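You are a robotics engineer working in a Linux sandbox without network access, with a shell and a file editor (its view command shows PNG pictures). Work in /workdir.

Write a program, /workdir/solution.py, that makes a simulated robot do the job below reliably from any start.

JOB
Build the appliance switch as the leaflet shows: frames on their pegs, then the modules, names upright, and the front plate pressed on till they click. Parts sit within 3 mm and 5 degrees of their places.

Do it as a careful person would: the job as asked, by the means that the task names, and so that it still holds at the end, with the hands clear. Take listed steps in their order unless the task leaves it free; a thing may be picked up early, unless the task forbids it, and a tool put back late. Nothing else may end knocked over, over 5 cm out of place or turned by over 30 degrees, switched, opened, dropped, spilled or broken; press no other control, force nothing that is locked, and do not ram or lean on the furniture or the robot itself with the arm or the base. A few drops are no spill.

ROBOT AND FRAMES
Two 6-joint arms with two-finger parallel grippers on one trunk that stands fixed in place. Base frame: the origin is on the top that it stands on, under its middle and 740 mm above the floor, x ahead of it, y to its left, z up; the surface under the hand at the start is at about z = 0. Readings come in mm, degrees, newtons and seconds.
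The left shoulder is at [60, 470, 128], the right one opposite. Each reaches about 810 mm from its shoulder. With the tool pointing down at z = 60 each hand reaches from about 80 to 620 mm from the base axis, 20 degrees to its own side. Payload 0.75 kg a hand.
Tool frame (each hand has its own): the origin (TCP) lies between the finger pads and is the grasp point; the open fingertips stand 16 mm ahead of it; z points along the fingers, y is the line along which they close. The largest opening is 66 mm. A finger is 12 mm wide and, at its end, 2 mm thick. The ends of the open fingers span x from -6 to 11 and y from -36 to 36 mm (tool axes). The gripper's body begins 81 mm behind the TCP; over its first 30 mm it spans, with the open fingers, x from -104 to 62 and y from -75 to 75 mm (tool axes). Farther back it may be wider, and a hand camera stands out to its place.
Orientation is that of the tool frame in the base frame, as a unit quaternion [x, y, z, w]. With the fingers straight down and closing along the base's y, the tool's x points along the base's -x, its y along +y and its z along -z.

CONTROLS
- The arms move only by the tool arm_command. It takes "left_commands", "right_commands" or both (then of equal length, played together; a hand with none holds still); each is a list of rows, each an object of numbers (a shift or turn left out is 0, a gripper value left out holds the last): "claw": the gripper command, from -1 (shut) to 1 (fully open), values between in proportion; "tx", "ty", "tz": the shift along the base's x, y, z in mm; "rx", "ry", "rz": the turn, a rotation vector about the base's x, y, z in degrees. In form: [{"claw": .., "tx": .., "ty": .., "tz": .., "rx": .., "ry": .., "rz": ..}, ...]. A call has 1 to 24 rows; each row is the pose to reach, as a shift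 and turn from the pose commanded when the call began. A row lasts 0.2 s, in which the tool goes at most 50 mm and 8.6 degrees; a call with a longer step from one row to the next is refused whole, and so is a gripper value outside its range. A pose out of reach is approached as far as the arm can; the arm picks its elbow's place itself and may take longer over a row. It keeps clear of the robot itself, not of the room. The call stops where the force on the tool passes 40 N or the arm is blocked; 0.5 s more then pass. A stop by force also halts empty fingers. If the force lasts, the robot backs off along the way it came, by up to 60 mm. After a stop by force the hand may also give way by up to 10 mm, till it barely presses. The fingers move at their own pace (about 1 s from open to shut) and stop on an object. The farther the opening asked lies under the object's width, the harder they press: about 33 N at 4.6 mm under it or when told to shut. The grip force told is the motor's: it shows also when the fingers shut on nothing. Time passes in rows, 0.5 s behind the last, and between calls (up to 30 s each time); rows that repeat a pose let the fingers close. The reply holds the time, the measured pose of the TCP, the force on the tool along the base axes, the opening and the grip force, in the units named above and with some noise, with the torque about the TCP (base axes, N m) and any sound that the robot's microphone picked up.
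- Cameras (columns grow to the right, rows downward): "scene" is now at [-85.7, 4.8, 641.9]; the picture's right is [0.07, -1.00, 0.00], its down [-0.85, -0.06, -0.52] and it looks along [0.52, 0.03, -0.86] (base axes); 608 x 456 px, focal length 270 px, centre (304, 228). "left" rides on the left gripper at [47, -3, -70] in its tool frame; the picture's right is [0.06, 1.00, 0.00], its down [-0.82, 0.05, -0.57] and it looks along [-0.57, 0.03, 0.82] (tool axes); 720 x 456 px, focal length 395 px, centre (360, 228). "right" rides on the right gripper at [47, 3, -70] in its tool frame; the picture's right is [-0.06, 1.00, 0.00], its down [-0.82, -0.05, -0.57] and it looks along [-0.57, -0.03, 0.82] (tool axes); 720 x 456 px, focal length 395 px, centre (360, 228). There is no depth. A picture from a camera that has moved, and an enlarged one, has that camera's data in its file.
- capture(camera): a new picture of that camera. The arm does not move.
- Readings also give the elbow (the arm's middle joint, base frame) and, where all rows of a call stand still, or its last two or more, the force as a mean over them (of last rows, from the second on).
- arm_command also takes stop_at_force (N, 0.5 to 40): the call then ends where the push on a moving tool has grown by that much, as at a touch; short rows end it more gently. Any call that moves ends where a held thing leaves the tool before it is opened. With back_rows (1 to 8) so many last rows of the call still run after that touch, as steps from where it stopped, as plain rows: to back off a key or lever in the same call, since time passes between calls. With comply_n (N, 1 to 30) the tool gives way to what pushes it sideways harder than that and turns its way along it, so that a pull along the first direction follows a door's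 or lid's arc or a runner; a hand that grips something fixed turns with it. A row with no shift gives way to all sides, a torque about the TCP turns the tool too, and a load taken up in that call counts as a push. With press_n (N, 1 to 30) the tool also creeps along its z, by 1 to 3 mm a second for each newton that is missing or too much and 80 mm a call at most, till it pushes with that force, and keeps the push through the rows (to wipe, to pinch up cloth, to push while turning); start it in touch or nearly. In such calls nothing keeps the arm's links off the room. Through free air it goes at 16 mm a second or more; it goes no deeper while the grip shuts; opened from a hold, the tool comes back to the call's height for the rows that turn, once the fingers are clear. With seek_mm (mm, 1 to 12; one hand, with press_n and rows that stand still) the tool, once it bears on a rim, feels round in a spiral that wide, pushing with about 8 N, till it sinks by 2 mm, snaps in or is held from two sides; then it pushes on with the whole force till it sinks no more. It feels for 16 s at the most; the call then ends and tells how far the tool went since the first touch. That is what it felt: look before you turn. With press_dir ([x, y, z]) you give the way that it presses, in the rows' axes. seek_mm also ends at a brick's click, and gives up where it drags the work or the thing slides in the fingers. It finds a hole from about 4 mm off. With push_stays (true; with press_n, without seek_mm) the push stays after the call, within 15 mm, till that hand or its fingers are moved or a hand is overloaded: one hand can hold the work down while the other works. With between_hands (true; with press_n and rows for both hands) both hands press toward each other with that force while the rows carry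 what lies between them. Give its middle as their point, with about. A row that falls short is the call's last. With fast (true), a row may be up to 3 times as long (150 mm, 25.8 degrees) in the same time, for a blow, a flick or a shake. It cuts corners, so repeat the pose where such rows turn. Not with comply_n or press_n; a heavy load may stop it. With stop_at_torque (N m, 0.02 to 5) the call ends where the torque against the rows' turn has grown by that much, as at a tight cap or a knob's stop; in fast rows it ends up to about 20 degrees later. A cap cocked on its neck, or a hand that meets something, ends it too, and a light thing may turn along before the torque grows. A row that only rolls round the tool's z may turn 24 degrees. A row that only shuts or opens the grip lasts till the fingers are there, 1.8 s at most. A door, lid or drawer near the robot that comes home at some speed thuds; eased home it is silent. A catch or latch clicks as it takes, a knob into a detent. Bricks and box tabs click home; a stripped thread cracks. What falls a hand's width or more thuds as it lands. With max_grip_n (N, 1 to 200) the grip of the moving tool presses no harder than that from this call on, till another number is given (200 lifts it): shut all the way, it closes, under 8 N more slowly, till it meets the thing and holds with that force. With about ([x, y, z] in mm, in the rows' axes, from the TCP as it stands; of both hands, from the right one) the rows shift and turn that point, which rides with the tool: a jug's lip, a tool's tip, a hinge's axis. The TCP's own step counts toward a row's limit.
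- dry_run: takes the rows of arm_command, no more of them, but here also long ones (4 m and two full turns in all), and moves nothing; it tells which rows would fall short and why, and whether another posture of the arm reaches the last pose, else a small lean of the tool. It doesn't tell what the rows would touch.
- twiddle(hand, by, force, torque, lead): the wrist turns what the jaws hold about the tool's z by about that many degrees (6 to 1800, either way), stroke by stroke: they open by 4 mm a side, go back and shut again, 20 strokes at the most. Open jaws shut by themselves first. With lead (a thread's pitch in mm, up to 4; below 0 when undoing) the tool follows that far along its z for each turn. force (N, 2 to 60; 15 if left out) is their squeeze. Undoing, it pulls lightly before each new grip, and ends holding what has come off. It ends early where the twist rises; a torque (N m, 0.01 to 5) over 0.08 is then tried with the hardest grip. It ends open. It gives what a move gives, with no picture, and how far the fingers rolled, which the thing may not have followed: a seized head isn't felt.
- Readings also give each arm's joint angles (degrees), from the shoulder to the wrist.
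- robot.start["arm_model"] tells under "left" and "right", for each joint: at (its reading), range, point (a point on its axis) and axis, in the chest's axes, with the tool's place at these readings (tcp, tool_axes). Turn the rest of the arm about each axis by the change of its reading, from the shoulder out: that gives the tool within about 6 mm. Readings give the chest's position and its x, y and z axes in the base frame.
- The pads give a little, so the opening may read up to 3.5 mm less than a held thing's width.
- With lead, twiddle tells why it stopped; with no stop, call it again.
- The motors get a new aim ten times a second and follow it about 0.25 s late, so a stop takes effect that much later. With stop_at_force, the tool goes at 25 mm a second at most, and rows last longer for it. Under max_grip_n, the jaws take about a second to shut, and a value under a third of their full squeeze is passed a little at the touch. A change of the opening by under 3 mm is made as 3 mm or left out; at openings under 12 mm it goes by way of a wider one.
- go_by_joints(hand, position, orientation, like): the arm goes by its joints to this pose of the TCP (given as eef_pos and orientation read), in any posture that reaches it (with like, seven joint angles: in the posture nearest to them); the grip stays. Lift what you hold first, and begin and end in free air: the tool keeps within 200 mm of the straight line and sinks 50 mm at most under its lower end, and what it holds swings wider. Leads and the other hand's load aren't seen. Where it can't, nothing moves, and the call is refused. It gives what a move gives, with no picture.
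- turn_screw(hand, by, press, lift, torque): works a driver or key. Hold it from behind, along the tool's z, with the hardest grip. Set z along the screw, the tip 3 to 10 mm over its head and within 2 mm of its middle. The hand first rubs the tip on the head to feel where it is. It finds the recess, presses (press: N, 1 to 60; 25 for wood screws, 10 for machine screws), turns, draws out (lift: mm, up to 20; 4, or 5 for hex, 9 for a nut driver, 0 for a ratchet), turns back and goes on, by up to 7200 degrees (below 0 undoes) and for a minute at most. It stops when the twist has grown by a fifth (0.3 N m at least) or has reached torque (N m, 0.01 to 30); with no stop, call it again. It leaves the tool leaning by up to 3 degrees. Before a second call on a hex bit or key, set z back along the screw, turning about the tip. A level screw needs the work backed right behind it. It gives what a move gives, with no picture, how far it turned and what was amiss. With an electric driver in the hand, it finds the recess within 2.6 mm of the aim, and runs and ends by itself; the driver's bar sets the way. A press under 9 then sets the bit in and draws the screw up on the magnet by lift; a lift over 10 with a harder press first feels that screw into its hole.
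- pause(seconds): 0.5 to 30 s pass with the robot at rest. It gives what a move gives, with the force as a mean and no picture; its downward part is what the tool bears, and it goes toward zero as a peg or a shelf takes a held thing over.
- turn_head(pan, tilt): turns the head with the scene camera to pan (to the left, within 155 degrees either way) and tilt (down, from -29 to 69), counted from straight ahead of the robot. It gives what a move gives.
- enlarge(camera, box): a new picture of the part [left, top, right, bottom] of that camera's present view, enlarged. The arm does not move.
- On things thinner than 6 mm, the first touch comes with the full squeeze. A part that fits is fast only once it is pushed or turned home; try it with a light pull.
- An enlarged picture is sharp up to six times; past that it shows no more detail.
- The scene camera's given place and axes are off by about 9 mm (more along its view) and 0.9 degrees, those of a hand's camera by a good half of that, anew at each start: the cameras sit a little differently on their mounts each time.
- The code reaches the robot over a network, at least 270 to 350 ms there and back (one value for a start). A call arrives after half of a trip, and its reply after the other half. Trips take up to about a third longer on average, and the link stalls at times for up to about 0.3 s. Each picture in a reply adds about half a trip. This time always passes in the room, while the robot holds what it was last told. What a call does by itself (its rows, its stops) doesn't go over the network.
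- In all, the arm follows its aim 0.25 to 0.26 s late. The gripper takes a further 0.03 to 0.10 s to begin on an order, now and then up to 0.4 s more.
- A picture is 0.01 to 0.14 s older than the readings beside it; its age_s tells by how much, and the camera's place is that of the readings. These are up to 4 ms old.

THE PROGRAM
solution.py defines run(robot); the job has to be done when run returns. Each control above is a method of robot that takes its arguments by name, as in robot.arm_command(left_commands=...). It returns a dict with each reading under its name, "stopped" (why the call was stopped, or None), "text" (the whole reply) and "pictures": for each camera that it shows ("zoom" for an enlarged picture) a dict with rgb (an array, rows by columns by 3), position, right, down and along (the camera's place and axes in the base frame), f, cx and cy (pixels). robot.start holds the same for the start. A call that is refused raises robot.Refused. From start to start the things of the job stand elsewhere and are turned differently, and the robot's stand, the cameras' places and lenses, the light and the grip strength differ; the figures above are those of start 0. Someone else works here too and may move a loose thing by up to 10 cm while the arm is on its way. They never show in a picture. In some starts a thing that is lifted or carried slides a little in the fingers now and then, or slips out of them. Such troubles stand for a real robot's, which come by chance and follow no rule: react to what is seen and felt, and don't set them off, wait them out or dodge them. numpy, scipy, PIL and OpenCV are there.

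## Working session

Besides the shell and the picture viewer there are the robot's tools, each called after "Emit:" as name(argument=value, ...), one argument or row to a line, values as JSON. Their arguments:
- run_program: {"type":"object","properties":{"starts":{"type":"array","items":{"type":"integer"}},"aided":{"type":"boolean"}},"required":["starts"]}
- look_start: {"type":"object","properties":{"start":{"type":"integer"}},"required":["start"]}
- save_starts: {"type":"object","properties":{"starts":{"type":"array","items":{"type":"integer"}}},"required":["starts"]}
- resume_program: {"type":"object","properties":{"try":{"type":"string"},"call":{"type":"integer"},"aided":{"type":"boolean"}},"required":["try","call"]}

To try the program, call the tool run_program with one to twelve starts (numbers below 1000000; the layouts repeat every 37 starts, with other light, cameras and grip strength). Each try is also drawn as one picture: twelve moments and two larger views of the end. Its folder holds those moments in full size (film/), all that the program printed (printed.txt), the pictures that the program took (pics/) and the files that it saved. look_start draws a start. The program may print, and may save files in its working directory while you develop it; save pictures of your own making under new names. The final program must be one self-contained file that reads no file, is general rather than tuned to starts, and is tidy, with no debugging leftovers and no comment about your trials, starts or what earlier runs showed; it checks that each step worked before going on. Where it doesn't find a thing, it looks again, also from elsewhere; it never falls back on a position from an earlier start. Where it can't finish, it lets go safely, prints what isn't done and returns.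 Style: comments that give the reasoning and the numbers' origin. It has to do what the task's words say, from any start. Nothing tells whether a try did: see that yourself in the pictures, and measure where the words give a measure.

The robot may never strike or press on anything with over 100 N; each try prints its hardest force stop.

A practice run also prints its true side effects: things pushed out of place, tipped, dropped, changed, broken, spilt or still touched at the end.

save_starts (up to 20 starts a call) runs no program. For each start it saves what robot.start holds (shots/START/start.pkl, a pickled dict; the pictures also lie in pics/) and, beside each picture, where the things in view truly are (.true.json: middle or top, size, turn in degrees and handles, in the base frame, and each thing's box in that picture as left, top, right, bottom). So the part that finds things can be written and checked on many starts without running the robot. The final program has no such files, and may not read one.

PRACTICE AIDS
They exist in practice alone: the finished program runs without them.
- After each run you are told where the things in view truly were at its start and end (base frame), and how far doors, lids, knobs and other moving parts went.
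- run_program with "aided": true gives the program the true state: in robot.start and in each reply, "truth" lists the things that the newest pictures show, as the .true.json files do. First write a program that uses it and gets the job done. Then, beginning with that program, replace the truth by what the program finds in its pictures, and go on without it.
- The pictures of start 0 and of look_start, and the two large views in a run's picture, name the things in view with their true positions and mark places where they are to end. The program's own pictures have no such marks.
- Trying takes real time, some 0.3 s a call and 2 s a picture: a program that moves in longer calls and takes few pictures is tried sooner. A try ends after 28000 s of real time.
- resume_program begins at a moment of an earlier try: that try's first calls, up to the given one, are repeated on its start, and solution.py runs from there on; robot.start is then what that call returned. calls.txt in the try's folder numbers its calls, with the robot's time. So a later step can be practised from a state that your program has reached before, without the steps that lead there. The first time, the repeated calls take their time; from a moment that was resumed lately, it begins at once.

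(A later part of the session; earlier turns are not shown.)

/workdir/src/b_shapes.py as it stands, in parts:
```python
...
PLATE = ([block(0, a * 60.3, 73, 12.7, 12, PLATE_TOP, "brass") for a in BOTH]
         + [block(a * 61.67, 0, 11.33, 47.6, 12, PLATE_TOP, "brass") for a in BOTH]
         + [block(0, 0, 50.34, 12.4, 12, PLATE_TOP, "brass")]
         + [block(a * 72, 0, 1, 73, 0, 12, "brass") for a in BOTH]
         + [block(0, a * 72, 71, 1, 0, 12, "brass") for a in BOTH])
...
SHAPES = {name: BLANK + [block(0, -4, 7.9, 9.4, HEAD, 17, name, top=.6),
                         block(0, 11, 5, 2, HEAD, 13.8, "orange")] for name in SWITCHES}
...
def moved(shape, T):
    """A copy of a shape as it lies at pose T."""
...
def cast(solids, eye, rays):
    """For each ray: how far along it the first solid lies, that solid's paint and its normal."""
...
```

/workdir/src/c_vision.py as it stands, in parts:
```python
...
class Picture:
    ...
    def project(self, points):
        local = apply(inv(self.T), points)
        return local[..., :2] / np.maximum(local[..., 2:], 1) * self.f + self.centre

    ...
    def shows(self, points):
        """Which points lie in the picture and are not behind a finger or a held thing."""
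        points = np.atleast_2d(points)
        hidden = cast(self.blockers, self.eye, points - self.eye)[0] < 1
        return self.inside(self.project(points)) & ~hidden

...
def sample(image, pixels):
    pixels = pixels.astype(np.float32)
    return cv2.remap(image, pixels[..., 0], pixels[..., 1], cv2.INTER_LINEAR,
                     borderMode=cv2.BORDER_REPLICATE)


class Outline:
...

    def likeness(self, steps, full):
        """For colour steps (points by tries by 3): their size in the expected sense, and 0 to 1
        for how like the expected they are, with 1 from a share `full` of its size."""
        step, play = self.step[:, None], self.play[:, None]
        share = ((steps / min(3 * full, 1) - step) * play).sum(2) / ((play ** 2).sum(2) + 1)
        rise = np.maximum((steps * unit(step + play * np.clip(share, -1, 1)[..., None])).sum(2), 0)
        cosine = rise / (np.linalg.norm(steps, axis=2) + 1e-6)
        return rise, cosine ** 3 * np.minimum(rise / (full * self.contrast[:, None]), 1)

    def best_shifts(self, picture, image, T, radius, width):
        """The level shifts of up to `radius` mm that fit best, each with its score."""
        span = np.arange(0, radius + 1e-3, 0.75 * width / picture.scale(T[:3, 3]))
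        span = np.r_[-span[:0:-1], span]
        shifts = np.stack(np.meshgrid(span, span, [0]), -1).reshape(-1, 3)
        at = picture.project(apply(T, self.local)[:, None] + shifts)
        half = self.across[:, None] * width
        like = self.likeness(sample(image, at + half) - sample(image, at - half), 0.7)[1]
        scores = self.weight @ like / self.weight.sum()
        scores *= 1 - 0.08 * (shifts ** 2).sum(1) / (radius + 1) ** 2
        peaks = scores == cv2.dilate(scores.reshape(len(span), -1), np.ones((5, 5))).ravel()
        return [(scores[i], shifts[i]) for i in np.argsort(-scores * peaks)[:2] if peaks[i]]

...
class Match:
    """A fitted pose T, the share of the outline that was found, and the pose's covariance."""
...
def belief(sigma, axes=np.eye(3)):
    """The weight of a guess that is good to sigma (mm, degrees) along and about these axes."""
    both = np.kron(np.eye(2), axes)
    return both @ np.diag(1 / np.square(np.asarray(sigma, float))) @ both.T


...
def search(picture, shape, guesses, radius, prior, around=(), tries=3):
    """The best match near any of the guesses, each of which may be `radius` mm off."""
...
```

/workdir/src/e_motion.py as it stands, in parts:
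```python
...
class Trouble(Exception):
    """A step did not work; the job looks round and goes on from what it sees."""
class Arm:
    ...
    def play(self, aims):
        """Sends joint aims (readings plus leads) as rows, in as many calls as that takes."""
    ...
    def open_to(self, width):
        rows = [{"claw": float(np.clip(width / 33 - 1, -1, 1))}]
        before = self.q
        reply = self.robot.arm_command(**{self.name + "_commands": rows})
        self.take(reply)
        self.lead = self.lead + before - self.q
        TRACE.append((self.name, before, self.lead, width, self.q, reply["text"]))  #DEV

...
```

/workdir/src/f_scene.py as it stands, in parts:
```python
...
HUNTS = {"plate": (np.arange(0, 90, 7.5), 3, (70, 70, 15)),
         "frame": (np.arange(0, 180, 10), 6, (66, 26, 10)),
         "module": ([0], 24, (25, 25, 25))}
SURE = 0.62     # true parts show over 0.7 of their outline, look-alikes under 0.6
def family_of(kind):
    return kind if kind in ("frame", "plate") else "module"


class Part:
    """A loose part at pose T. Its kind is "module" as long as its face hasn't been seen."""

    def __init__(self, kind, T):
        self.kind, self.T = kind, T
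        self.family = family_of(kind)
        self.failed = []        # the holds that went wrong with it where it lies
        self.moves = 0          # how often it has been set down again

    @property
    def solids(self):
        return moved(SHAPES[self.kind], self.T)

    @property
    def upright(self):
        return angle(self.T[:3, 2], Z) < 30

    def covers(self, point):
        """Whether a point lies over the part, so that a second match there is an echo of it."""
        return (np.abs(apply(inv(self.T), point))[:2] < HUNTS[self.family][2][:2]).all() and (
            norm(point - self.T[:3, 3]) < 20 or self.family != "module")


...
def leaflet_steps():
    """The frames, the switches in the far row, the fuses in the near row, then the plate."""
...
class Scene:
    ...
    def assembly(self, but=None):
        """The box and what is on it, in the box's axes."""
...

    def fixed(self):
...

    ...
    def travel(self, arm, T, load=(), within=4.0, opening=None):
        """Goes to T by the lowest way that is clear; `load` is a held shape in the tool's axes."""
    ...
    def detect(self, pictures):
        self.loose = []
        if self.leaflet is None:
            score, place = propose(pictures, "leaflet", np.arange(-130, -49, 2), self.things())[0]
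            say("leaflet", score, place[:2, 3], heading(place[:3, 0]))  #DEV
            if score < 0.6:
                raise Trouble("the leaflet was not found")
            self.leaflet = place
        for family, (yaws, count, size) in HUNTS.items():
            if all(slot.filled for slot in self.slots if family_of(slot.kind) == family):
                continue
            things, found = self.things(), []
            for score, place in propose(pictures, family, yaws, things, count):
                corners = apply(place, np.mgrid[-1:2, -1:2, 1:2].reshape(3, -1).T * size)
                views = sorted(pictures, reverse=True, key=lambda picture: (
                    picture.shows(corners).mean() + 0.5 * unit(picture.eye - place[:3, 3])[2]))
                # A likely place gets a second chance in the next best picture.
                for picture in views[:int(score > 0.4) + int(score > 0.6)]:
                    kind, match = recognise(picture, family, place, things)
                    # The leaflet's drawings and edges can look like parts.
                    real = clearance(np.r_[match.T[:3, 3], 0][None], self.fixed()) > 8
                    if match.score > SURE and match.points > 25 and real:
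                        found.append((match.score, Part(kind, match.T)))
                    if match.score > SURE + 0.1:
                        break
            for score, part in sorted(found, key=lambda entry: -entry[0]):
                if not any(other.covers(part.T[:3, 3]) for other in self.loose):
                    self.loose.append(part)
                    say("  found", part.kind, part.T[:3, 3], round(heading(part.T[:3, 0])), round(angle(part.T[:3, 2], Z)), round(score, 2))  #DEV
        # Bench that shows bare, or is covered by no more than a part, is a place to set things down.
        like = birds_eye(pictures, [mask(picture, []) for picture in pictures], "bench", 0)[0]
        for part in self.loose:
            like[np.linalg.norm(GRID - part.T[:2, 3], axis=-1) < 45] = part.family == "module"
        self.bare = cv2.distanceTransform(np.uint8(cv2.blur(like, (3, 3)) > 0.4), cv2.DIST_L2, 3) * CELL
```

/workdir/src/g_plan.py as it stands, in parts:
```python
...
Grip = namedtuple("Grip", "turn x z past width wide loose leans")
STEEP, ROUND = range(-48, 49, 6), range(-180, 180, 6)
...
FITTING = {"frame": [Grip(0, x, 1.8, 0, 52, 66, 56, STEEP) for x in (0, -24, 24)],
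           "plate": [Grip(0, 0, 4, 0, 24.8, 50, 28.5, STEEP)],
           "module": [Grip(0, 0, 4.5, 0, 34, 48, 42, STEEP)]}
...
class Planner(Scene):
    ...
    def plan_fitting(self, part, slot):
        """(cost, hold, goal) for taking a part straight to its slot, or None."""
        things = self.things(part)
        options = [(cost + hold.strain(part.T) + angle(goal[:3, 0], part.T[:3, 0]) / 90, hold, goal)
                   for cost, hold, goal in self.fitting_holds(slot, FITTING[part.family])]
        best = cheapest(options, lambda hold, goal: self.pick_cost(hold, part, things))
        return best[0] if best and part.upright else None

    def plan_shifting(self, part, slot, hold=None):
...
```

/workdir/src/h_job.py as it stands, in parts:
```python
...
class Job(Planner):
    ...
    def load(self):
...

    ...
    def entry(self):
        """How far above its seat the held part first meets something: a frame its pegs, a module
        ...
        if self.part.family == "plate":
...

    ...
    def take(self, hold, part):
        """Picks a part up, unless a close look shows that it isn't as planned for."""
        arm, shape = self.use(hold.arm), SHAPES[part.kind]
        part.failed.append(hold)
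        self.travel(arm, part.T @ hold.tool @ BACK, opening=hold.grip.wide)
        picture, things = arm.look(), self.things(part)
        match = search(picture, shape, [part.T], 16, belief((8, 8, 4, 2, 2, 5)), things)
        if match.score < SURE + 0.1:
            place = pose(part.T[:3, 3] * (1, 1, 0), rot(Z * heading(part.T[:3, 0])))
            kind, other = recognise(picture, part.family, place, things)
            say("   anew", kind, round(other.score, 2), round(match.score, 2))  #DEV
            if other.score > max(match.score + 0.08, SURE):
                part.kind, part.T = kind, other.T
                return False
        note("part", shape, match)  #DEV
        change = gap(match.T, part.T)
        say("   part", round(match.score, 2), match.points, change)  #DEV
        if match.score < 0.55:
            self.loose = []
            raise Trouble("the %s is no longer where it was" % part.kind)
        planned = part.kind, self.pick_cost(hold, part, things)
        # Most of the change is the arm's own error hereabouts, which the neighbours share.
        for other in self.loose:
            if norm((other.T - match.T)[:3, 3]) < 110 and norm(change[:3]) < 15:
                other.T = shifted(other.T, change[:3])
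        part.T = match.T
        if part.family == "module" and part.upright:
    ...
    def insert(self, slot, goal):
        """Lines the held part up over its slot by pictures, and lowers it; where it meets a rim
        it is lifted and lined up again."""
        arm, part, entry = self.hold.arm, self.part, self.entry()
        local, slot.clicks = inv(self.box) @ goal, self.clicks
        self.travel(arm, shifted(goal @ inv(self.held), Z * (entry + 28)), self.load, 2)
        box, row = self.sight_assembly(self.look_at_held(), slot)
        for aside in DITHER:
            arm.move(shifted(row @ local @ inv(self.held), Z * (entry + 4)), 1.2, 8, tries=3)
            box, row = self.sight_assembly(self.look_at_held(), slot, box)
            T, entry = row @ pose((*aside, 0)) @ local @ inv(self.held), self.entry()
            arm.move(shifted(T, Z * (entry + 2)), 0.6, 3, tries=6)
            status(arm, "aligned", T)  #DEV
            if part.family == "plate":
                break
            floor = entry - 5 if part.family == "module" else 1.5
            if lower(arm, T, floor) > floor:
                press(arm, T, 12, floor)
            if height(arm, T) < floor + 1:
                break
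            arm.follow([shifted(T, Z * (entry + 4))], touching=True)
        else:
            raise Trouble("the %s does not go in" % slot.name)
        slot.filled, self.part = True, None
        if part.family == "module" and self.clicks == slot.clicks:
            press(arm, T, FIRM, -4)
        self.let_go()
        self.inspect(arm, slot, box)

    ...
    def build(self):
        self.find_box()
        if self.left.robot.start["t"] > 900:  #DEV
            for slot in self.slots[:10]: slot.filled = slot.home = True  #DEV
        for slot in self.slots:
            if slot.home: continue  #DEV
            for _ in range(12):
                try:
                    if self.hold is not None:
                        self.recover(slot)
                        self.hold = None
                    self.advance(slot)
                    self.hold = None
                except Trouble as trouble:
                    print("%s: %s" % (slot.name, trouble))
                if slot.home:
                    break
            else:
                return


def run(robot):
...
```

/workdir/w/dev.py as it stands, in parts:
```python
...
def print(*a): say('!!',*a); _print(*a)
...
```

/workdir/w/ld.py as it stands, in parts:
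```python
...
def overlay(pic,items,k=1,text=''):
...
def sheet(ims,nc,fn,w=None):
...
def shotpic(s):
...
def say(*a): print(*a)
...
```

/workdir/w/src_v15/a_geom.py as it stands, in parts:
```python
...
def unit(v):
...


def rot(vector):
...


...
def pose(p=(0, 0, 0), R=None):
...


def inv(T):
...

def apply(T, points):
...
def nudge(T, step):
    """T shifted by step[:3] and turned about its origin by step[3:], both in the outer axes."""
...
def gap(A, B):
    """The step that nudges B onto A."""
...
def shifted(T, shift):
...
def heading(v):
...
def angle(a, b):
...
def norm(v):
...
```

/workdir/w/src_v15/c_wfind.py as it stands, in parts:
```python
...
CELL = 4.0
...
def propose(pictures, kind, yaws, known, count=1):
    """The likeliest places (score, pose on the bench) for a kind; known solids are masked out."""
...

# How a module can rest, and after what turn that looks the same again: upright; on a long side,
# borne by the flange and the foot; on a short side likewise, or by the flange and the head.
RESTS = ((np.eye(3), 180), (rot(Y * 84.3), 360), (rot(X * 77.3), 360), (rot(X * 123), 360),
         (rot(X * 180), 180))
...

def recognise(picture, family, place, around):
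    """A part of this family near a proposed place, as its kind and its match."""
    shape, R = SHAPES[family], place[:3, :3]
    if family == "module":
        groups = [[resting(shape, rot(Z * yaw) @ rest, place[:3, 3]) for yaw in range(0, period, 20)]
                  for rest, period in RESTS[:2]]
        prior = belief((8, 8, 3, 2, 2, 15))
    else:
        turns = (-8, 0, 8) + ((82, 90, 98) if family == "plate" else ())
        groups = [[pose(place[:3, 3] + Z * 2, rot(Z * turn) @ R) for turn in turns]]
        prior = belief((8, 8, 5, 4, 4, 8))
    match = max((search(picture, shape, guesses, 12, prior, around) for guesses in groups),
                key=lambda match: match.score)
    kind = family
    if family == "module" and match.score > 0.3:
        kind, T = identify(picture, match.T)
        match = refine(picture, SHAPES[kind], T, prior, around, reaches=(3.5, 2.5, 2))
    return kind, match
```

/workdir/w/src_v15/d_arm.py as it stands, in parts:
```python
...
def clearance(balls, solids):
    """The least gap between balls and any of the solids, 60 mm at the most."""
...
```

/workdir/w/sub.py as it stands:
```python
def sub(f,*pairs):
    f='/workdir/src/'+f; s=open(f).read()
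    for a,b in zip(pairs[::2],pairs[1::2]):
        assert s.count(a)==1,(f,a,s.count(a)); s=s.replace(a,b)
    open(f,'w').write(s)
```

View /workdir/w/a.png

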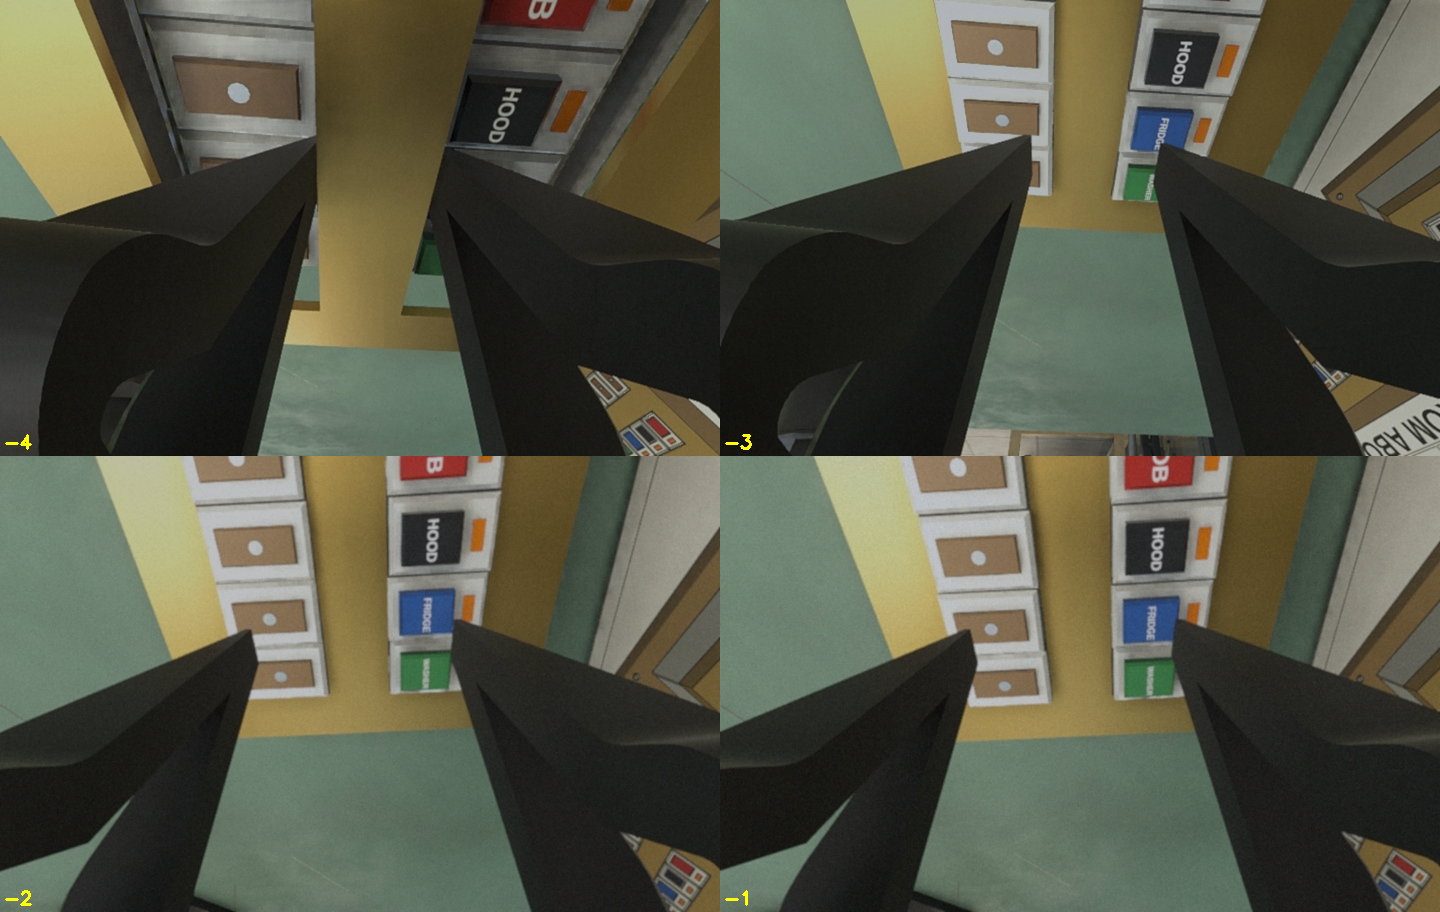

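```bash
cd /workdir; python3 - <<'E'
exec(open('/workdir/w/sub.py').read())
sub('c_wfind.py',
'''# How a module can rest,''','''def skyline(solids, points, side=1):
    """The height of the solids' top (side 1) or underside (side -1) at points of the plane z = 0."""
    eye = Z * side * 1e5
    return eye[2] * (1 - cast(solids, eye, points - eye)[0])


def settled(shape, place, support):
    """How a frame or plate lies that fell on solids at a place: so tilted that it is lowest."""
    plan = np.mgrid[-72:73:6, -72:73:6, 0:1].reshape(3, -1).T
    under = skyline(shape, plan, -1)
    plan, under, T = plan[under < 100], under[under < 100], place
    slopes = np.mgrid[-16:17, -16:17].reshape(2, -1).T * 0.05
    for _ in range(2):      # tilting shortens the plan view, so once more
        points = apply(T, plan) * (1, 1, 0)
        need = np.maximum(skyline(support, points), 0) - under
        lifts = (need - slopes @ (points - place[:3, 3])[:, :2].T).max(1)
        slope = slopes[lifts.argmin()]
        tilt = unit(np.array([slope[1], -slope[0], 0])) * np.degrees(np.arctan(norm(slope)))
        T = nudge(place, np.r_[0, 0, lifts.min(), tilt])
    return T


def footprint(T):
    """The pose on the bench under a pose, with its tilt taken out."""
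    tilt = unit(np.cross(T[:3, 2], Z)) * angle(T[:3, 2], Z)
    return nudge(T, np.r_[0, 0, -T[2, 3], tilt])


# How a module can rest,''',
'''def recognise(picture, family, place, around):
    """A part of this family near a proposed place, as its kind and its match."""
''','''def recognise(picture, family, place, around, rests=RESTS):
    """A part of this family near a proposed place, as its kind and its match."""
''',
'''in RESTS[:2]]''','''in rests]''')
sub('f_scene.py',
'''        for family, (yaws, count, size) in HUNTS.items():
            if all(slot.filled for slot in self.slots if family_of(slot.kind) == family):
                continue
            things, found = self.things(), []
            for score, place in propose(pictures, family, yaws, things, count):
                corners = apply(place, np.mgrid[-1:2, -1:2, 1:2].reshape(3, -1).T * size)
                views = sorted(pictures, reverse=True, key=lambda picture: (
                    picture.shows(corners).mean() + 0.5 * unit(picture.eye - place[:3, 3])[2]))
                # A likely place gets a second chance in the next best picture.
                for picture in views[:int(score > 0.4) + int(score > 0.6)]:
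                    kind, match = recognise(picture, family, place, things)
                    # The leaflet's drawings and edges can look like parts.
                    real = clearance(np.r_[match.T[:3, 3], 0][None], self.fixed()) > 8
                    if match.score > SURE and match.points > 25 and real:
                        found.append((match.score, Part(kind, match.T)))
                    if match.score > SURE + 0.1:
                        break
            for score, part in sorted(found, key=lambda entry: -entry[0]):
                if not any(other.covers(part.T[:3, 3]) for other in self.loose):
                    self.loose.append(part)
                    say("  found", part.kind, part.T[:3, 3], round(heading(part.T[:3, 0])), round(angle(part.T[:3, 2], Z)), round(score, 2))  #DEV
''','''        for family in HUNTS:
            if self.missing(family):
                self.hunt(pictures, family, RESTS[:2])
        # What is still missing may have fallen, and then lies in some less common way.
        if self.missing("module"):
            self.hunt(pictures, "module", RESTS[2:])
        for family in ("frame", "plate"):
            if self.missing(family):
                self.hunt_at_box(pictures, family)
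''',
'''        self.bare = cv2.distanceTransform(np.uint8(cv2.blur(like, (3, 3)) > 0.4), cv2.DIST_L2, 3) * CELL
''','''        self.bare = cv2.distanceTransform(np.uint8(cv2.blur(like, (3, 3)) > 0.4), cv2.DIST_L2, 3) * CELL

    def missing(self, family):
        wanted = sum(family_of(slot.kind) == family and not slot.filled for slot in self.slots)
        return wanted > sum(part.family == family for part in self.loose)

    def hunt(self, pictures, family, rests):
        """Lists the parts of a family that lie on the bench."""
        yaws, count, _ = HUNTS[family]
        things, found = self.things(), []
        for score, place in propose(pictures, family, yaws, things, count):
            # A likely place gets a second chance in the next best picture.
            for picture in views_of(pictures, family, place)[:int(score > 0.4) + int(score > 0.6)]:
                kind, match = recognise(picture, family, place, things, rests)
                # The leaflet's drawings and edges can look like parts.
                real = clearance(np.r_[match.T[:3, 3], 0][None], self.fixed()) > 8
                if match.score > SURE and match.points > 25 and real:
                    found.append((match.score, Part(kind, match.T)))
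                if match.score > SURE + 0.1:
                    break
        for score, part in sorted(found, key=lambda entry: -entry[0]):
            if not any(other.covers(part.T[:3, 3]) for other in self.loose):
                self.loose.append(part)
                say("  found", part.kind, part.T[:3, 3], round(heading(part.T[:3, 0])), round(angle(part.T[:3, 2], Z)), round(score, 2))  #DEV

    def hunt_at_box(self, pictures, kind):
        """Lists a frame or plate that lies on the box or leans on it, by trying every place."""
        shape, support, best = SHAPES[kind], moved(self.assembly(), self.box), Match(None, 0.5)
        for spot in np.mgrid[-165:166:22, -165:166:22, 0:1].reshape(3, -1).T + self.box[:3, 3] * (1, 1, 0):
            guesses = [settled(shape, pose(spot, rot(Z * yaw)), support) for yaw in range(0, 180, 12)]
            picture = views_of(pictures, kind, guesses[0])[0]
            match = search(picture, shape, guesses, 12, belief((8, 8, 6, 6, 6, 8)), support, tries=1)
            if match.score > 0.45: say("  box hunt", round(match.score, 2), match.points, match.T[:3, 3], round(heading(match.T[:3, 0])), round(angle(match.T[:3, 2], Z)), gap(match.T, settled(shape, footprint(match.T), support)))  #DEV
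            if match.score > best.score and match.points > 60:
                # A match that lies lower than the part could is one on what is built in already.
                if abs(match.T[2, 3] - settled(shape, footprint(match.T), support)[2, 3]) < 6:
                    best = match
        if best.T is not None:
            self.loose.append(Part(kind, best.T))
            say("  found at box", kind, best.T[:3, 3], round(heading(best.T[:3, 0])), round(angle(best.T[:3, 2], Z)), round(best.score, 2))  #DEV
''',
'''class Part:
''','''def views_of(pictures, family, place):
    """The pictures, first those that show most of a part at a place, and most from above."""
    corners = apply(place, np.mgrid[-1:2, -1:2, 1:2].reshape(3, -1).T * HUNTS[family][2])
    return sorted(pictures, reverse=True, key=lambda picture: (
        picture.shows(corners).mean() + 0.5 * unit(picture.eye - place[:3, 3])[2]))


class Part:
''')
sub('h_job.py','''            place = pose(part.T[:3, 3] * (1, 1, 0), rot(Z * heading(part.T[:3, 0])))
            kind, other = recognise(picture, part.family, place, things)
''','''            kind, other = recognise(picture, part.family, footprint(part.T), things)
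''')
sub('g_plan.py','''        return best[0] if best and part.upright else None
''','''        return best[0] if best and (part.upright or part.family != "module") else None
''',
'''[Grip(0, 0, 4, 0, 24.8, 50, 28.5, STEEP)],''','''[Grip(0, 0, z, 0, 24.8, 40, 28.5, STEEP) for z in (4, 9, 12.5)],''')
E
cat > w/t35.py <<'E'
exec(open('/workdir/w/ld.py').read())
L=load(sys.argv[1]); S=Planner.__new__(Planner); S.slots=leaflet_steps(); S.loose=[]; S.box=L['box']; S.leaflet=L['leaflet']
for s in S.slots[:int(sys.argv[3])]: s.filled=s.home=True
pics=[shotpic(L['shots'][i]) for i in eval(sys.argv[2])]
t0=time.time(); S.detect(pics); print(time.time()-t0)
p=S.loose[-1]; sheet([overlay(v,[(SHAPES[p.kind],p.T)]) for v in views_of(pics,p.kind,p.T)[:2]],2,'/workdir/w/a.png')
E
python3 w/t35.py 015_start1 "range(125,137)" 10
```

```text
  box hunt 0.58 396 [307.07 149.67  36.44] 92 26 [ 0.    0.    1.34  0.64  0.49 -0.12]
  box hunt 0.5 512 [307.27 147.78  37.32] 91 25 [ 0.    0.    1.49  3.58  0.97 -0.25]
  box hunt 0.5 508 [307.62 147.76  36.6 ] 91 25 [ 0.    0.    0.76  3.65  0.64 -0.16]
  found at box plate [307.07 149.67  36.44] 92 26 0.58
408.9545793533325
```

View /workdir/w/a.png

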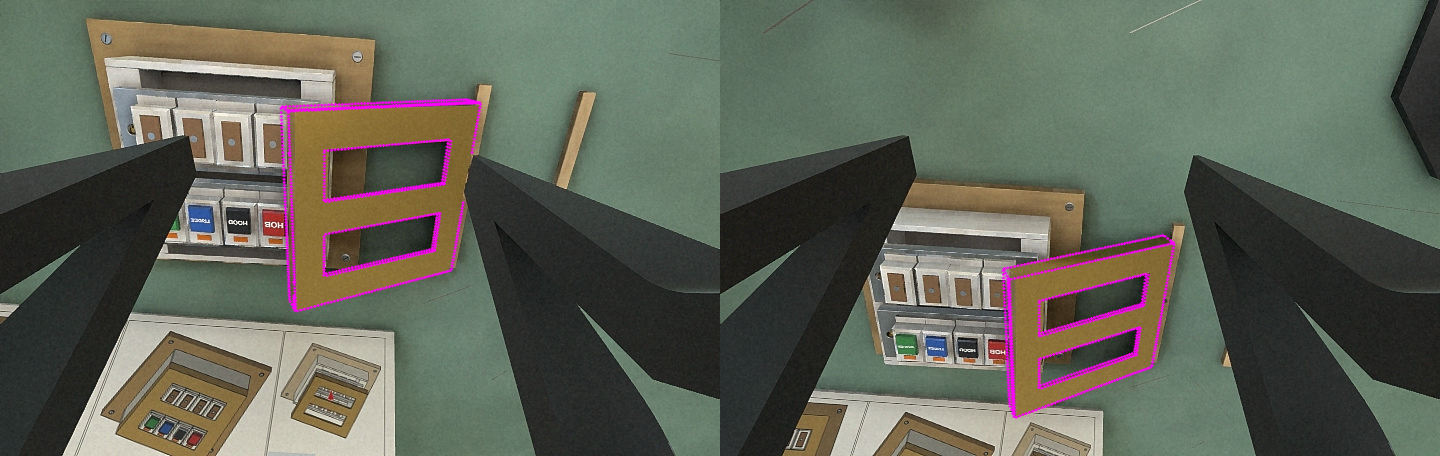

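```bash
cd /workdir; cat > w/t36.py <<'E'
exec(open('/workdir/w/ld.py').read())
import cProfile,pstats
L=load('015_start1'); S=Planner.__new__(Planner); S.slots=leaflet_steps(); S.loose=[]; S.box=L['box']; S.leaflet=L['leaflet']
for s in S.slots[:10]: s.filled=s.home=True
pics=[shotpic(L['shots'][i]) for i in range(125,137)]
shape, support = PLATE, moved(S.assembly(), S.box)
def f():
  for spot in ((300,150,0),(280,60,0),(200,100,0)):
    guesses = [settled(shape, pose(spot, rot(Z * yaw)), support) for yaw in range(0, 180, 12)]
    picture = views_of(pics, 'plate', guesses[0])[0]
    match = search(picture, shape, guesses, 12, belief((8, 8, 6, 6, 6, 8)), support, tries=1)
cProfile.run('f()','/tmp/p'); pstats.Stats('/tmp/p').sort_stats('cumtime').print_stats(12)
E
python3 w/t36.py | tail -18 | cut -c1-130; python3 -c "
import numpy; numpy.show_config()" | grep -i -m3 "name\|thread"; echo $OMP_NUM_THREADS
```

```text
   Ordered by: cumulative time
   List reduced from 194 to 12 due to restriction <12>

   ncalls  tottime  percall  cumtime  percall filename:lineno(function)
        1    0.000    0.000    5.791    5.791 {built-in method builtins.exec}
        1    0.000    0.000    5.791    5.791 <string>:1(<module>)
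        1    0.001    0.001    5.791    5.791 /workdir/w/t36.py:7(f)
        3    0.059    0.020    4.785    1.595 /workdir/src/c_vision.py:198(search)
       45    0.446    0.010    3.462    0.077 /workdir/src/c_vision.py:128(best_shifts)
       63    0.912    0.014    2.048    0.033 /workdir/src/c_vision.py:119(likeness)
      360    0.847    0.002    1.420    0.004 /workdir/src/b_shapes.py:142(cast)
    17297    1.332    0.000    1.332    0.000 {method 'reduce' of 'numpy.ufunc' objects}
       63    0.072    0.001    1.102    0.017 /workdir/src/c_vision.py:79(__init__)
       45    0.340    0.008    0.989    0.022 /workdir/src/c_wfind.py:90(settled)
      378    0.368    0.001    0.750    0.002 /workdir/src/c_vision.py:44(project)


      "name": "gcc",
      "name": "cython",
      "name": "gcc",
numpy/__config__.py:155: UserWarning: Install `pyyaml` for better output
  warnings.warn("Install `pyyaml` for better output", stacklevel=1)
```

```bash
cd /workdir; python3 - <<'E'
exec(open('/workdir/w/sub.py').read())
sub('c_vision.py',
'''        at = picture.project(apply(T, self.local)[:, None] + shifts)
        half = self.across[:, None] * width
        like = self.likeness(sample(image, at + half) - sample(image, at - half), 0.7)[1]
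        scores = self.weight @ like / self.weight.sum()
''','''        some = slice(0, None, 1 + len(self) // 250)
        at = picture.project(apply(T, self.local[some])[:, None] + shifts)
        half = self.across[some, None] * width
        like = self.likeness(sample(image, at + half) - sample(image, at - half), 0.7, some)[1]
        scores = self.weight[some] @ like / self.weight[some].sum()
''',
'''    def likeness(self, steps, full):''','''    def likeness(self, steps, full, some=slice(None)):''',
'''        step, play = self.step[:, None], self.play[:, None]
''','''        step, play = self.step[some, None], self.play[some, None]
''','''(full * self.contrast[:, None])''','''(full * self.contrast[some, None])''')
sub('h_job.py','''        if match.score < 0.55:
            self.loose = []''','''        if match.score < 0.48:
            self.loose = []''',
'''        self.travel(arm, shifted(goal @ inv(self.held), Z * (entry + 28)), self.load, 2)
''','''        sabotage(self, slot, goal)  #DEV
        self.travel(arm, shifted(goal @ inv(self.held), Z * (entry + 28)), self.load, 2)
''','''            if slot.home: continue  #DEV
''','''            if slot.home: continue  #DEV
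            if slot.name == STOP: return  #DEV
''')
E
cat >> w/dev.py <<'E'
STOP=None
def sabotage(job,slot,goal): pass
E
cat > w/x_dropframe.py <<'E'
STOP="red switch"; DONE=set()
def sabotage(job,slot,goal):
    if slot.name in DONE: return
    DONE.add(slot.name); arm=job.hold.arm; rng=np.random.default_rng(int(abs(job.box[0,3])*1e4)+len(DONE))
    T=nudge(goal,np.r_[rng.uniform(-50,30),rng.uniform(-10,120),45,0,0,rng.uniform(-30,30)])
    job.travel(arm,T@inv(job.held),job.load); arm.open_to(66); say("DROP",T[:3,3],heading(T[:3,0])); raise Trouble("test drop")
E
bash w/mk.sh w/x_dropframe.py
```

```text
(no output)
```

Emit:
run_program(
  starts=[40,42,44,46],
)

```text
start 40: the program ran to its end; ended at 559 s after 235 calls; force stops 0; side effects: none; picture: runs/020_start40/film.png
truly, at the start (base frame, mm): grid frame middle [152.0, 118.0, 4.0], turned -77.0 degrees; grid frame middle [451.0, 149.0, 4.0], turned -72.0 degrees; red switch module middle [373.0, -346.0, 12.0], turned -106.0 degrees; black switch module middle [408.0, -229.0, 20.0], turned -89.0 degrees; fuse module middle [177.0, -284.0, 12.0], turned -8.0 degrees; blue switch module middle [353.0, -416.0, 12.0], turned 148.0 degrees; fuse module middle [389.0, -288.0, 18.0], turned -100.0 degrees; green switch module middle [333.0, -225.0, 20.0], turned -95.0 degrees; fuse module middle [178.0, -378.0, 12.0], turned -171.0 degrees; brass front plate middle [238.0, 377.0, 8.0], turned -121.0 degrees; grid switch leaflet middle [572.0, -197.0, 133.0], turned -83.0 degrees
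truly, at the end (base frame, mm): grid frame middle [320.0, -60.0, 50.0], turned -90.0 degrees; grid frame middle [260.0, -60.0, 50.0], turned -90.0 degrees; red switch module middle [373.0, -346.0, 12.0], turned -106.0 degrees; black switch module middle [408.0, -229.0, 20.0], turned -89.0 degrees; fuse module middle [177.0, -284.0, 12.0], turned -8.0 degrees; blue switch module middle [353.0, -416.0, 12.0], turned 148.0 degrees; fuse module middle [389.0, -288.0, 18.0], turned -100.0 degrees; green switch module middle [333.0, -225.0, 20.0], turned -95.0 degrees; fuse module middle [178.0, -378.0, 12.0], turned -171.0 degrees; brass front plate middle [238.0, 377.0, 8.0], turned -121.0 degrees; grid switch leaflet middle [572.0, -197.0, 133.0], turned -83.0 degrees; valve actuator middle [265.0, 825.0, 26.0], turned -90.0 degrees
far frame: test drop
far frame: the frame is no longer where it was
near frame: test drop
Not done: red switch, black switch, blue switch, green switch, fuse 1, fuse 2, fuse 3, fuse 4, front plate

start 42: the program ran to its end; ended at 587 s after 238 calls; force stops 0; side effects: none; picture: runs/020_start42/film.png
truly, at the start (base frame, mm): grid frame middle [211.0, 198.0, 12.0], turned -91.0 degrees; grid frame middle [295.0, 215.0, 12.0], turned -90.0 degrees; red switch module middle [274.0, -302.0, 20.0], turned -79.0 degrees; fuse module middle [186.0, -169.0, 18.0], turned -71.0 degrees; black switch module middle [297.0, -184.0, 20.0], turned -73.0 degrees; fuse module middle [89.0, -98.0, 18.0], turned -104.0 degrees; blue switch module middle [374.0, -349.0, 20.0], turned -57.0 degrees; fuse module middle [207.0, -264.0, 12.0], turned 77.0 degrees; green switch module middle [281.0, -232.0, 20.0], turned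 -90.0 degrees; fuse module middle [99.0, -305.0, 18.0], turned -54.0 degrees; brass front plate middle [307.0, 397.0, 8.0], turned 23.0 degrees; grid switch leaflet middle [467.0, -77.0, 133.0], turned -97.0 degrees
truly, at the end (base frame, mm): grid frame middle [270.0, -10.0, 50.0], turned -90.0 degrees; grid frame middle [210.0, -10.0, 50.0], turned -90.0 degrees; red switch module middle [274.0, -302.0, 20.0], turned -79.0 degrees; fuse module middle [186.0, -169.0, 18.0], turned -71.0 degrees; black switch module middle [297.0, -184.0, 20.0], turned -73.0 degrees; fuse module middle [89.0, -98.0, 18.0], turned -104.0 degrees; blue switch module middle [374.0, -349.0, 20.0], turned -57.0 degrees; fuse module middle [207.0, -264.0, 12.0], turned 77.0 degrees; green switch module middle [281.0, -232.0, 20.0], turned -90.0 degrees; fuse module middle [99.0, -305.0, 18.0], turned -54.0 degrees; brass front plate middle [307.0, 397.0, 8.0], turned 23.0 degrees; insulating tape middle [590.0, -510.0, 10.0], turned -90.0 degrees; grid switch leaflet middle [467.0, -77.0, 133.0], turned -97.0 degrees
far frame: test drop
far frame: the left arm stopped: stopped in row 11 (left hand): the held thing left the tool; the commanded pose is now the measured one
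near frame: test drop
Not done: red switch, black switch, blue switch, green switch, fuse 1, fuse 2, fuse 3, fuse 4, front plate

start 44: the program ran to its end; ended at 457 s after 184 calls; force stops 0; side effects: none; picture: runs/020_start44/film.png
truly, at the start (base frame, mm): grid frame middle [124.0, 193.0, 4.0], turned -70.0 degrees; grid frame middle [364.0, 267.0, 12.0], turned -85.0 degrees; red switch module middle [358.0, -243.0, 20.0], turned -62.0 degrees; fuse module middle [198.0, -90.0, 18.0], turned -93.0 degrees; black switch module middle [368.0, -114.0, 20.0], turned -106.0 degrees; fuse module middle [255.0, -168.0, 12.0], turned -174.0 degrees; blue switch module middle [433.0, -233.0, 20.0], turned -83.0 degrees; fuse module middle [289.0, -231.0, 18.0], turned -75.0 degrees; green switch module middle [401.0, -185.0, 20.0], turned -102.0 degrees; fuse module middle [167.0, -296.0, 18.0], turned -75.0 degrees; brass front plate middle [351.0, 508.0, 8.0], turned -29.0 degrees; grid switch leaflet middle [557.0, 158.0, 133.0], turned -104.0 degrees
truly, at the end (base frame, mm): grid frame middle [320.0, 40.0, 50.0], turned -90.0 degrees; grid frame middle [260.0, 40.0, 50.0], turned -90.0 degrees; red switch module middle [358.0, -243.0, 20.0], turned -62.0 degrees; fuse module middle [198.0, -90.0, 18.0], turned -93.0 degrees; black switch module middle [368.0, -114.0, 20.0], turned -106.0 degrees; fuse module middle [255.0, -168.0, 12.0], turned -174.0 degrees; blue switch module middle [433.0, -233.0, 20.0], turned -83.0 degrees; fuse module middle [289.0, -231.0, 18.0], turned -75.0 degrees; green switch module middle [401.0, -185.0, 20.0], turned -102.0 degrees; fuse module middle [167.0, -296.0, 18.0], turned -75.0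 degrees; brass front plate middle [351.0, 508.0, 8.0], turned -29.0 degrees
far frame: test drop
near frame: test drop
Not done: red switch, black switch, blue switch, green switch, fuse 1, fuse 2, fuse 3, fuse 4, front plate

start 46: the program ran to its end; ended at 474 s after 197 calls; force stops 0; side effects: none; picture: runs/020_start46/film.png
truly, at the start (base frame, mm): grid frame middle [240.0, 251.0, 12.0], turned -94.0 degrees; grid frame middle [426.0, 283.0, 4.0], turned -129.0 degrees; red switch module middle [334.0, -254.0, 12.0], turned 38.0 degrees; fuse module middle [131.0, -88.0, 18.0], turned -52.0 degrees; black switch module middle [330.0, -111.0, 20.0], turned -86.0 degrees; fuse module middle [228.0, -192.0, 18.0], turned -93.0 degrees; blue switch module middle [409.0, -303.0, 20.0], turned -118.0 degrees; fuse module middle [130.0, -187.0, 18.0], turned -126.0 degrees; green switch module middle [357.0, -158.0, 20.0], turned -92.0 degrees; fuse module middle [229.0, -319.0, 18.0], turned -58.0 degrees; brass front plate middle [275.0, 460.0, 8.0], turned -12.0 degrees; grid switch leaflet middle [518.0, -24.0, 133.0], turned -97.0 degrees
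truly, at the end (base frame, mm): grid frame middle [320.0, 40.0, 50.0], turned -90.0 degrees; grid frame middle [260.0, 40.0, 50.0], turned -90.0 degrees; red switch module middle [334.0, -254.0, 12.0], turned 38.0 degrees; fuse module middle [131.0, -88.0, 18.0], turned -52.0 degrees; black switch module middle [330.0, -111.0, 20.0], turned -86.0 degrees; fuse module middle [228.0, -192.0, 18.0], turned -93.0 degrees; blue switch module middle [409.0, -303.0, 20.0], turned -118.0 degrees; fuse module middle [130.0, -187.0, 18.0], turned -126.0 degrees; green switch module middle [357.0, -158.0, 20.0], turned -92.0 degrees; fuse module middle [229.0, -319.0, 18.0], turned -58.0 degrees; brass front plate middle [275.0, 460.0, 8.0], turned -12.0 degrees
far frame: test drop
near frame: test drop
Not done: red switch, black switch, blue switch, green switch, fuse 1, fuse 2, fuse 3, fuse 4, front plate
```

```bash
cd /workdir; for s in 40 42 44 46; do echo "== $s"; grep "DROP\|box hunt\|found at\|found frame\|frame :\|   part\|anew\|!!\|lacks" runs/020_start$s/log.txt | cut -c1-125 | awk '/box hunt/{if($3<0.56)next} {print}' | sed -n 4,40p; done | cut -c1-110 | grep -v "test drop\|Not done"
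```

```text
== 40
   part 0.85 555 [ 1.5  2.  -0.1  0.  -1.1  0.1]  #20
DROP [287.3 -66.3  91. ] 63.22753815582351
  found frame [447.3 149.7  -1.4] 108 0 0.92
  box hunt 0.58 251 [279.4 -91.6  37.6] 52 20 [  0.    0.   -0.9   3.8 -12.6   2.1]
  box hunt 0.67 204 [290.4 -69.8  45.7] 56 1 [ 0.   0.  10.6 17.1 -7.6 -0.1]
  box hunt 0.81 83 [364.9 -94.7  41.4] 126 40 [ 0.   0.  -1.7  0.5  1.1 -0.2]
  box hunt 0.74 93 [364.8 -70.3  41.7] 115 40 [ 0.   0.  -1.5  0.5  1.1 -0.2]
  box hunt 0.59 190 [414.9 -64.4  27. ] 125 37 [  0.    0.    4.  -11.5  17.7   3.2]
  found at box frame [364.9 -94.7  41.4] 126 40 0.81
far frame : frame [447.3 149.7  -1.4] direct (0.8, 'left', 0, 12) shift None call 55 shot 33
   anew frame 0.05 0.06  #33
   part 0.06 533 [17.5 15.2  2.  -0.1  0.1  0.8]  #33
!! far frame: the frame is no longer where it was
  found frame [529.7 131.5  -0.1] 109 1 0.87
  box hunt 0.76 383 [292.2 -65.4  44. ] 55 1 [  0.    0.   -3.9  -2.4 -15.5  -0.1]
  found at box frame [292.2 -65.4  44. ] 55 1 0.76
far frame : frame [292.2 -65.4  44. ] direct (0.4, 'right', 0, 0) shift None call 71 shot 46
   anew frame 0.0 0.61  #46
   part 0.61 560 [ 0.9 -1.7  3.3 -0.9  0.4 -0.1]  #46
near frame : frame [529.7 131.5  -0.1] direct (0.4, 'left', 0, 6) shift None call 98 shot 51
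   part 0.85 559 [ 0.7  0.2  1.1 -0.2  0.8  0.1]  #51
DROP [235.6   6.6  91. ] 100.15473115014656
  found frame [171.3  26.7   5.2] 86 13 0.88
near frame : frame [171.3  26.7   5.2] direct (5.7, 'right', 0, -6) shift (7.3, 'right', 52, 0, -6, array([ 26
   part 0.81 546 [ 4.4 -0.8  1.1  0.3 -2.3  0.3]  #65
== 42
   part 0.84 590 [ 2.3 -0.7 -0.5 -1.  -0.3  0.1]  #19
DROP [226.2  63.6  91. ] 89.95974229604018
  found frame [285.  217.5   6.6] 90 1 0.8
  box hunt 0.74 292 [213.3  93.   30.5] 92 28 [ 0.   0.   0.7  1.3 -0.6  0.2]
  box hunt 0.61 240 [212.5 114.9  19.4] 92 28 [ 0.   0.  -4.6 -6.3 -0.4  0.1]
  box hunt 0.74 292 [213.3  93.   30.4] 92 28 [ 0.   0.   0.6  1.3 -0.7  0.2]
  box hunt 0.61 240 [212.5 115.   19. ] 92 28 [ 0.   0.  -4.9 -6.3 -0.5  0.1]
  found at box frame [213.3  93.   30.4] 92 28 0.74
far frame : frame [213.3  93.   30.4] direct (1.4, 'left', 0, -6) shift None call 52 shot 32
   part 0.83 561 [ 1.6 -2.9  0.7  0.   0.3  0.1]  #32
!! far frame: the left arm stopped: stopped in row 11 (left hand): the held thing left the tool; the commanded
  found frame [286.1 216.6   7.7] 90 0 0.85
  found at box frame [271.2  -3.   47.6] 91 3 0.53
far frame : frame [271.2  -3.   47.6] direct (5.0, 'right', 180, -6) shift None call 83 shot 46
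   part 0.74 623 [-10.4  -2.4   6.2  -2.   -1.4  -1.3]  #46
near frame : frame [286.1 216.6   7.7] direct (0.0, 'left', 180, 0) shift None call 107 shot 51
   part 0.81 595 [ 1.4 -1.2 -0.3 -0.8 -0.2  0. ]  #51
DROP [205.  -11.5  91. ] 67.45987196793845
  box hunt 0.82 123 [189.9 -15.8  46.4] 64 3 [ 0.   0.  -3.6 -3.  -0.1 -0.1]
  box hunt 0.63 27 [236.7 -41.5  54. ] 0 3 [ 0.   0.  -0.  -2.3  1.5 -0.1]
  box hunt 0.64 186 [261.7  -9.2  44.8] 90 1 [ 0.   0.  -9.2 -0.2  0.6  0. ]
  box hunt 0.98 53 [296.3 -21.9  36.9] 87 52 [  0.    0.  -13.2  -0.1  28.    0. ]
  box hunt 0.64 82 [298.8   0.7  34.8] 96 50 [  0.    0.  -13.9   0.5  23.7  -0.1]
  box hunt 0.63 139 [338.2 -89.4  28.4] 97 49 [ 0.   0.  19.6  5.2 35.  -0.6]
  found at box frame [189.9 -15.8  46.4] 64 3 0.82
near frame : frame [189.9 -15.8  46.4] direct (5.2, 'right', 0, 18) shift (6.2, 'left', 52, 0, 18, array([412.
   anew frame 0.0 0.67  #65
   part 0.67 676 [-1.4  0.4  4.1  2.3 -0.1  1.5]  #65
== 44
   part 0.85 615 [ 1.2 -1.3 -0.5 -0.4 -1.2 -0. ]  #19
DROP [271.8  77.6  91. ] 99.83490193353887
  found frame [369.  263.    8.6] 94 0 0.85
  box hunt 0.65 329 [267.4  78.7  40.5] 89 23 [ 0.   0.  -0.6 -1.2 -1.  -0.2]
  box hunt 0.74 129 [359.6  40.   37. ] 94 53 [ 0.   0.  -9.   0.9 52.7 -0. ]
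  box hunt 0.65 117 [358.3  96.2  40. ] 39 53 [ 0.   0.  -6.   0.8 52.8  0. ]
  found at box frame [267.4  78.7  40.5] 89 23 0.65
far frame : frame [267.4  78.7  40.5] direct (3.9, 'left', 180, -18) shift None call 50 shot 31
   anew frame 0.0 0.72  #31
   part 0.72 593 [ 1.  -1.6  0.2  0.   0.1  0.3]  #31
  travel lacks 0.1
near frame : frame [369.  263.    8.6] direct (0.1, 'left', 180, 0) shift None call 74 shot 36
   part 0.85 557 [ 0.8 -1.8 -0.6 -0.4 -0.3  0.1]  #36
DROP [274.1 124.9  91. ] 76.53434522773811
  box hunt 0.8 305 [274.5 145.5  30.5] 67 25 [ 0.   0.   1.6 -0.5  2.6 -0.6]
  box hunt 0.84 341 [274.8 144.3  29.4] 67 25 [ 0.   0.   0.1  1.6 -6.9  1.5]
  box hunt 0.84 339 [274.8 144.3  29.2] 67 25 [ 0.   0.  -0.   1.8 -6.8  1.5]
  box hunt 0.7 38 [293.8 -14.4  50.6] -1 2 [ 0.   0.  -2.2 -4.6  7.3 -0. ]
  box hunt 0.79 43 [358.2   4.7  35.6] 118 46 [  0.    0.  -12.7   0.8  19.9  -0.2]
  box hunt 0.86 114 [363.3  36.1  33.1] 95 42 [  0.    0.  -12.9   1.7   3.1  -0.6]
  box hunt 0.75 132 [361.9  50.6  35. ] 98 42 [  0.    0.  -11.5   2.1  13.2  -0.5]
  box hunt 0.64 136 [359.2  64.5  38.3] 78 42 [  0.    0.  -10.1  -0.1  18.2   0. ]
  box hunt 0.96 29 [381.2   3.1   4.7] 86 27 [  0.    0.  -26.5  -3.2 -11.8   0.9]
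  box hunt 0.94 35 [381.9  28.9   4.6] 94 27 [  0.    0.  -26.9   2.6 -11.6  -0.9]
  found at box frame [274.8 144.3  29.4] 67 25 0.84
near frame : frame [274.8 144.3  29.4] direct (1.0, 'left', 180, 12) shift None call 104 shot 50
   anew frame 0.4 0.7  #50
   part 0.7 598 [-0.4 -0.8  1.5 -0.8  0.9 -0.3]  #50
== 46
   part 0.86 571 [ 3.8 -0.5  1.5 -0.9  0.5  0. ]  #19
DROP [287.8  63.4  91. ] 87.63164395082674
  found frame [429.3 281.    0.4] 52 0 0.93
  box hunt 0.66 314 [277.2  55.   33.7] 93 17 [ 0.   0.  -1.6 -0.1 -0.8 -0.1]
  found at box frame [277.2  55.   33.7] 93 17 0.66
far frame : frame [277.2  55.   33.7] direct (1.7, 'left', 180, -6) shift None call 52 shot 32
   part 0.74 563 [3.4 0.5 1.3 0.6 0.5 0.5]  #32
near frame : frame [429.3 281.    0.4] direct (0.4, 'left', 0, 0) shift None call 80 shot 37
   part 0.88 572 [ 1.  -0.5  1.6 -0.3 -0.2  0. ]  #37
DROP [215.9 111.4  91. ] 68.27514402800443
  found frame [131.1 150.1  -0.2] 62 1 0.92
near frame : frame [131.1 150.1  -0.2] direct (0.3, 'left', 0, 0) shift None call 110 shot 51
   part 0.87 569 [ 1.5 -0.9 -0.7 -0.3 -1.4  0.2]  #51
```

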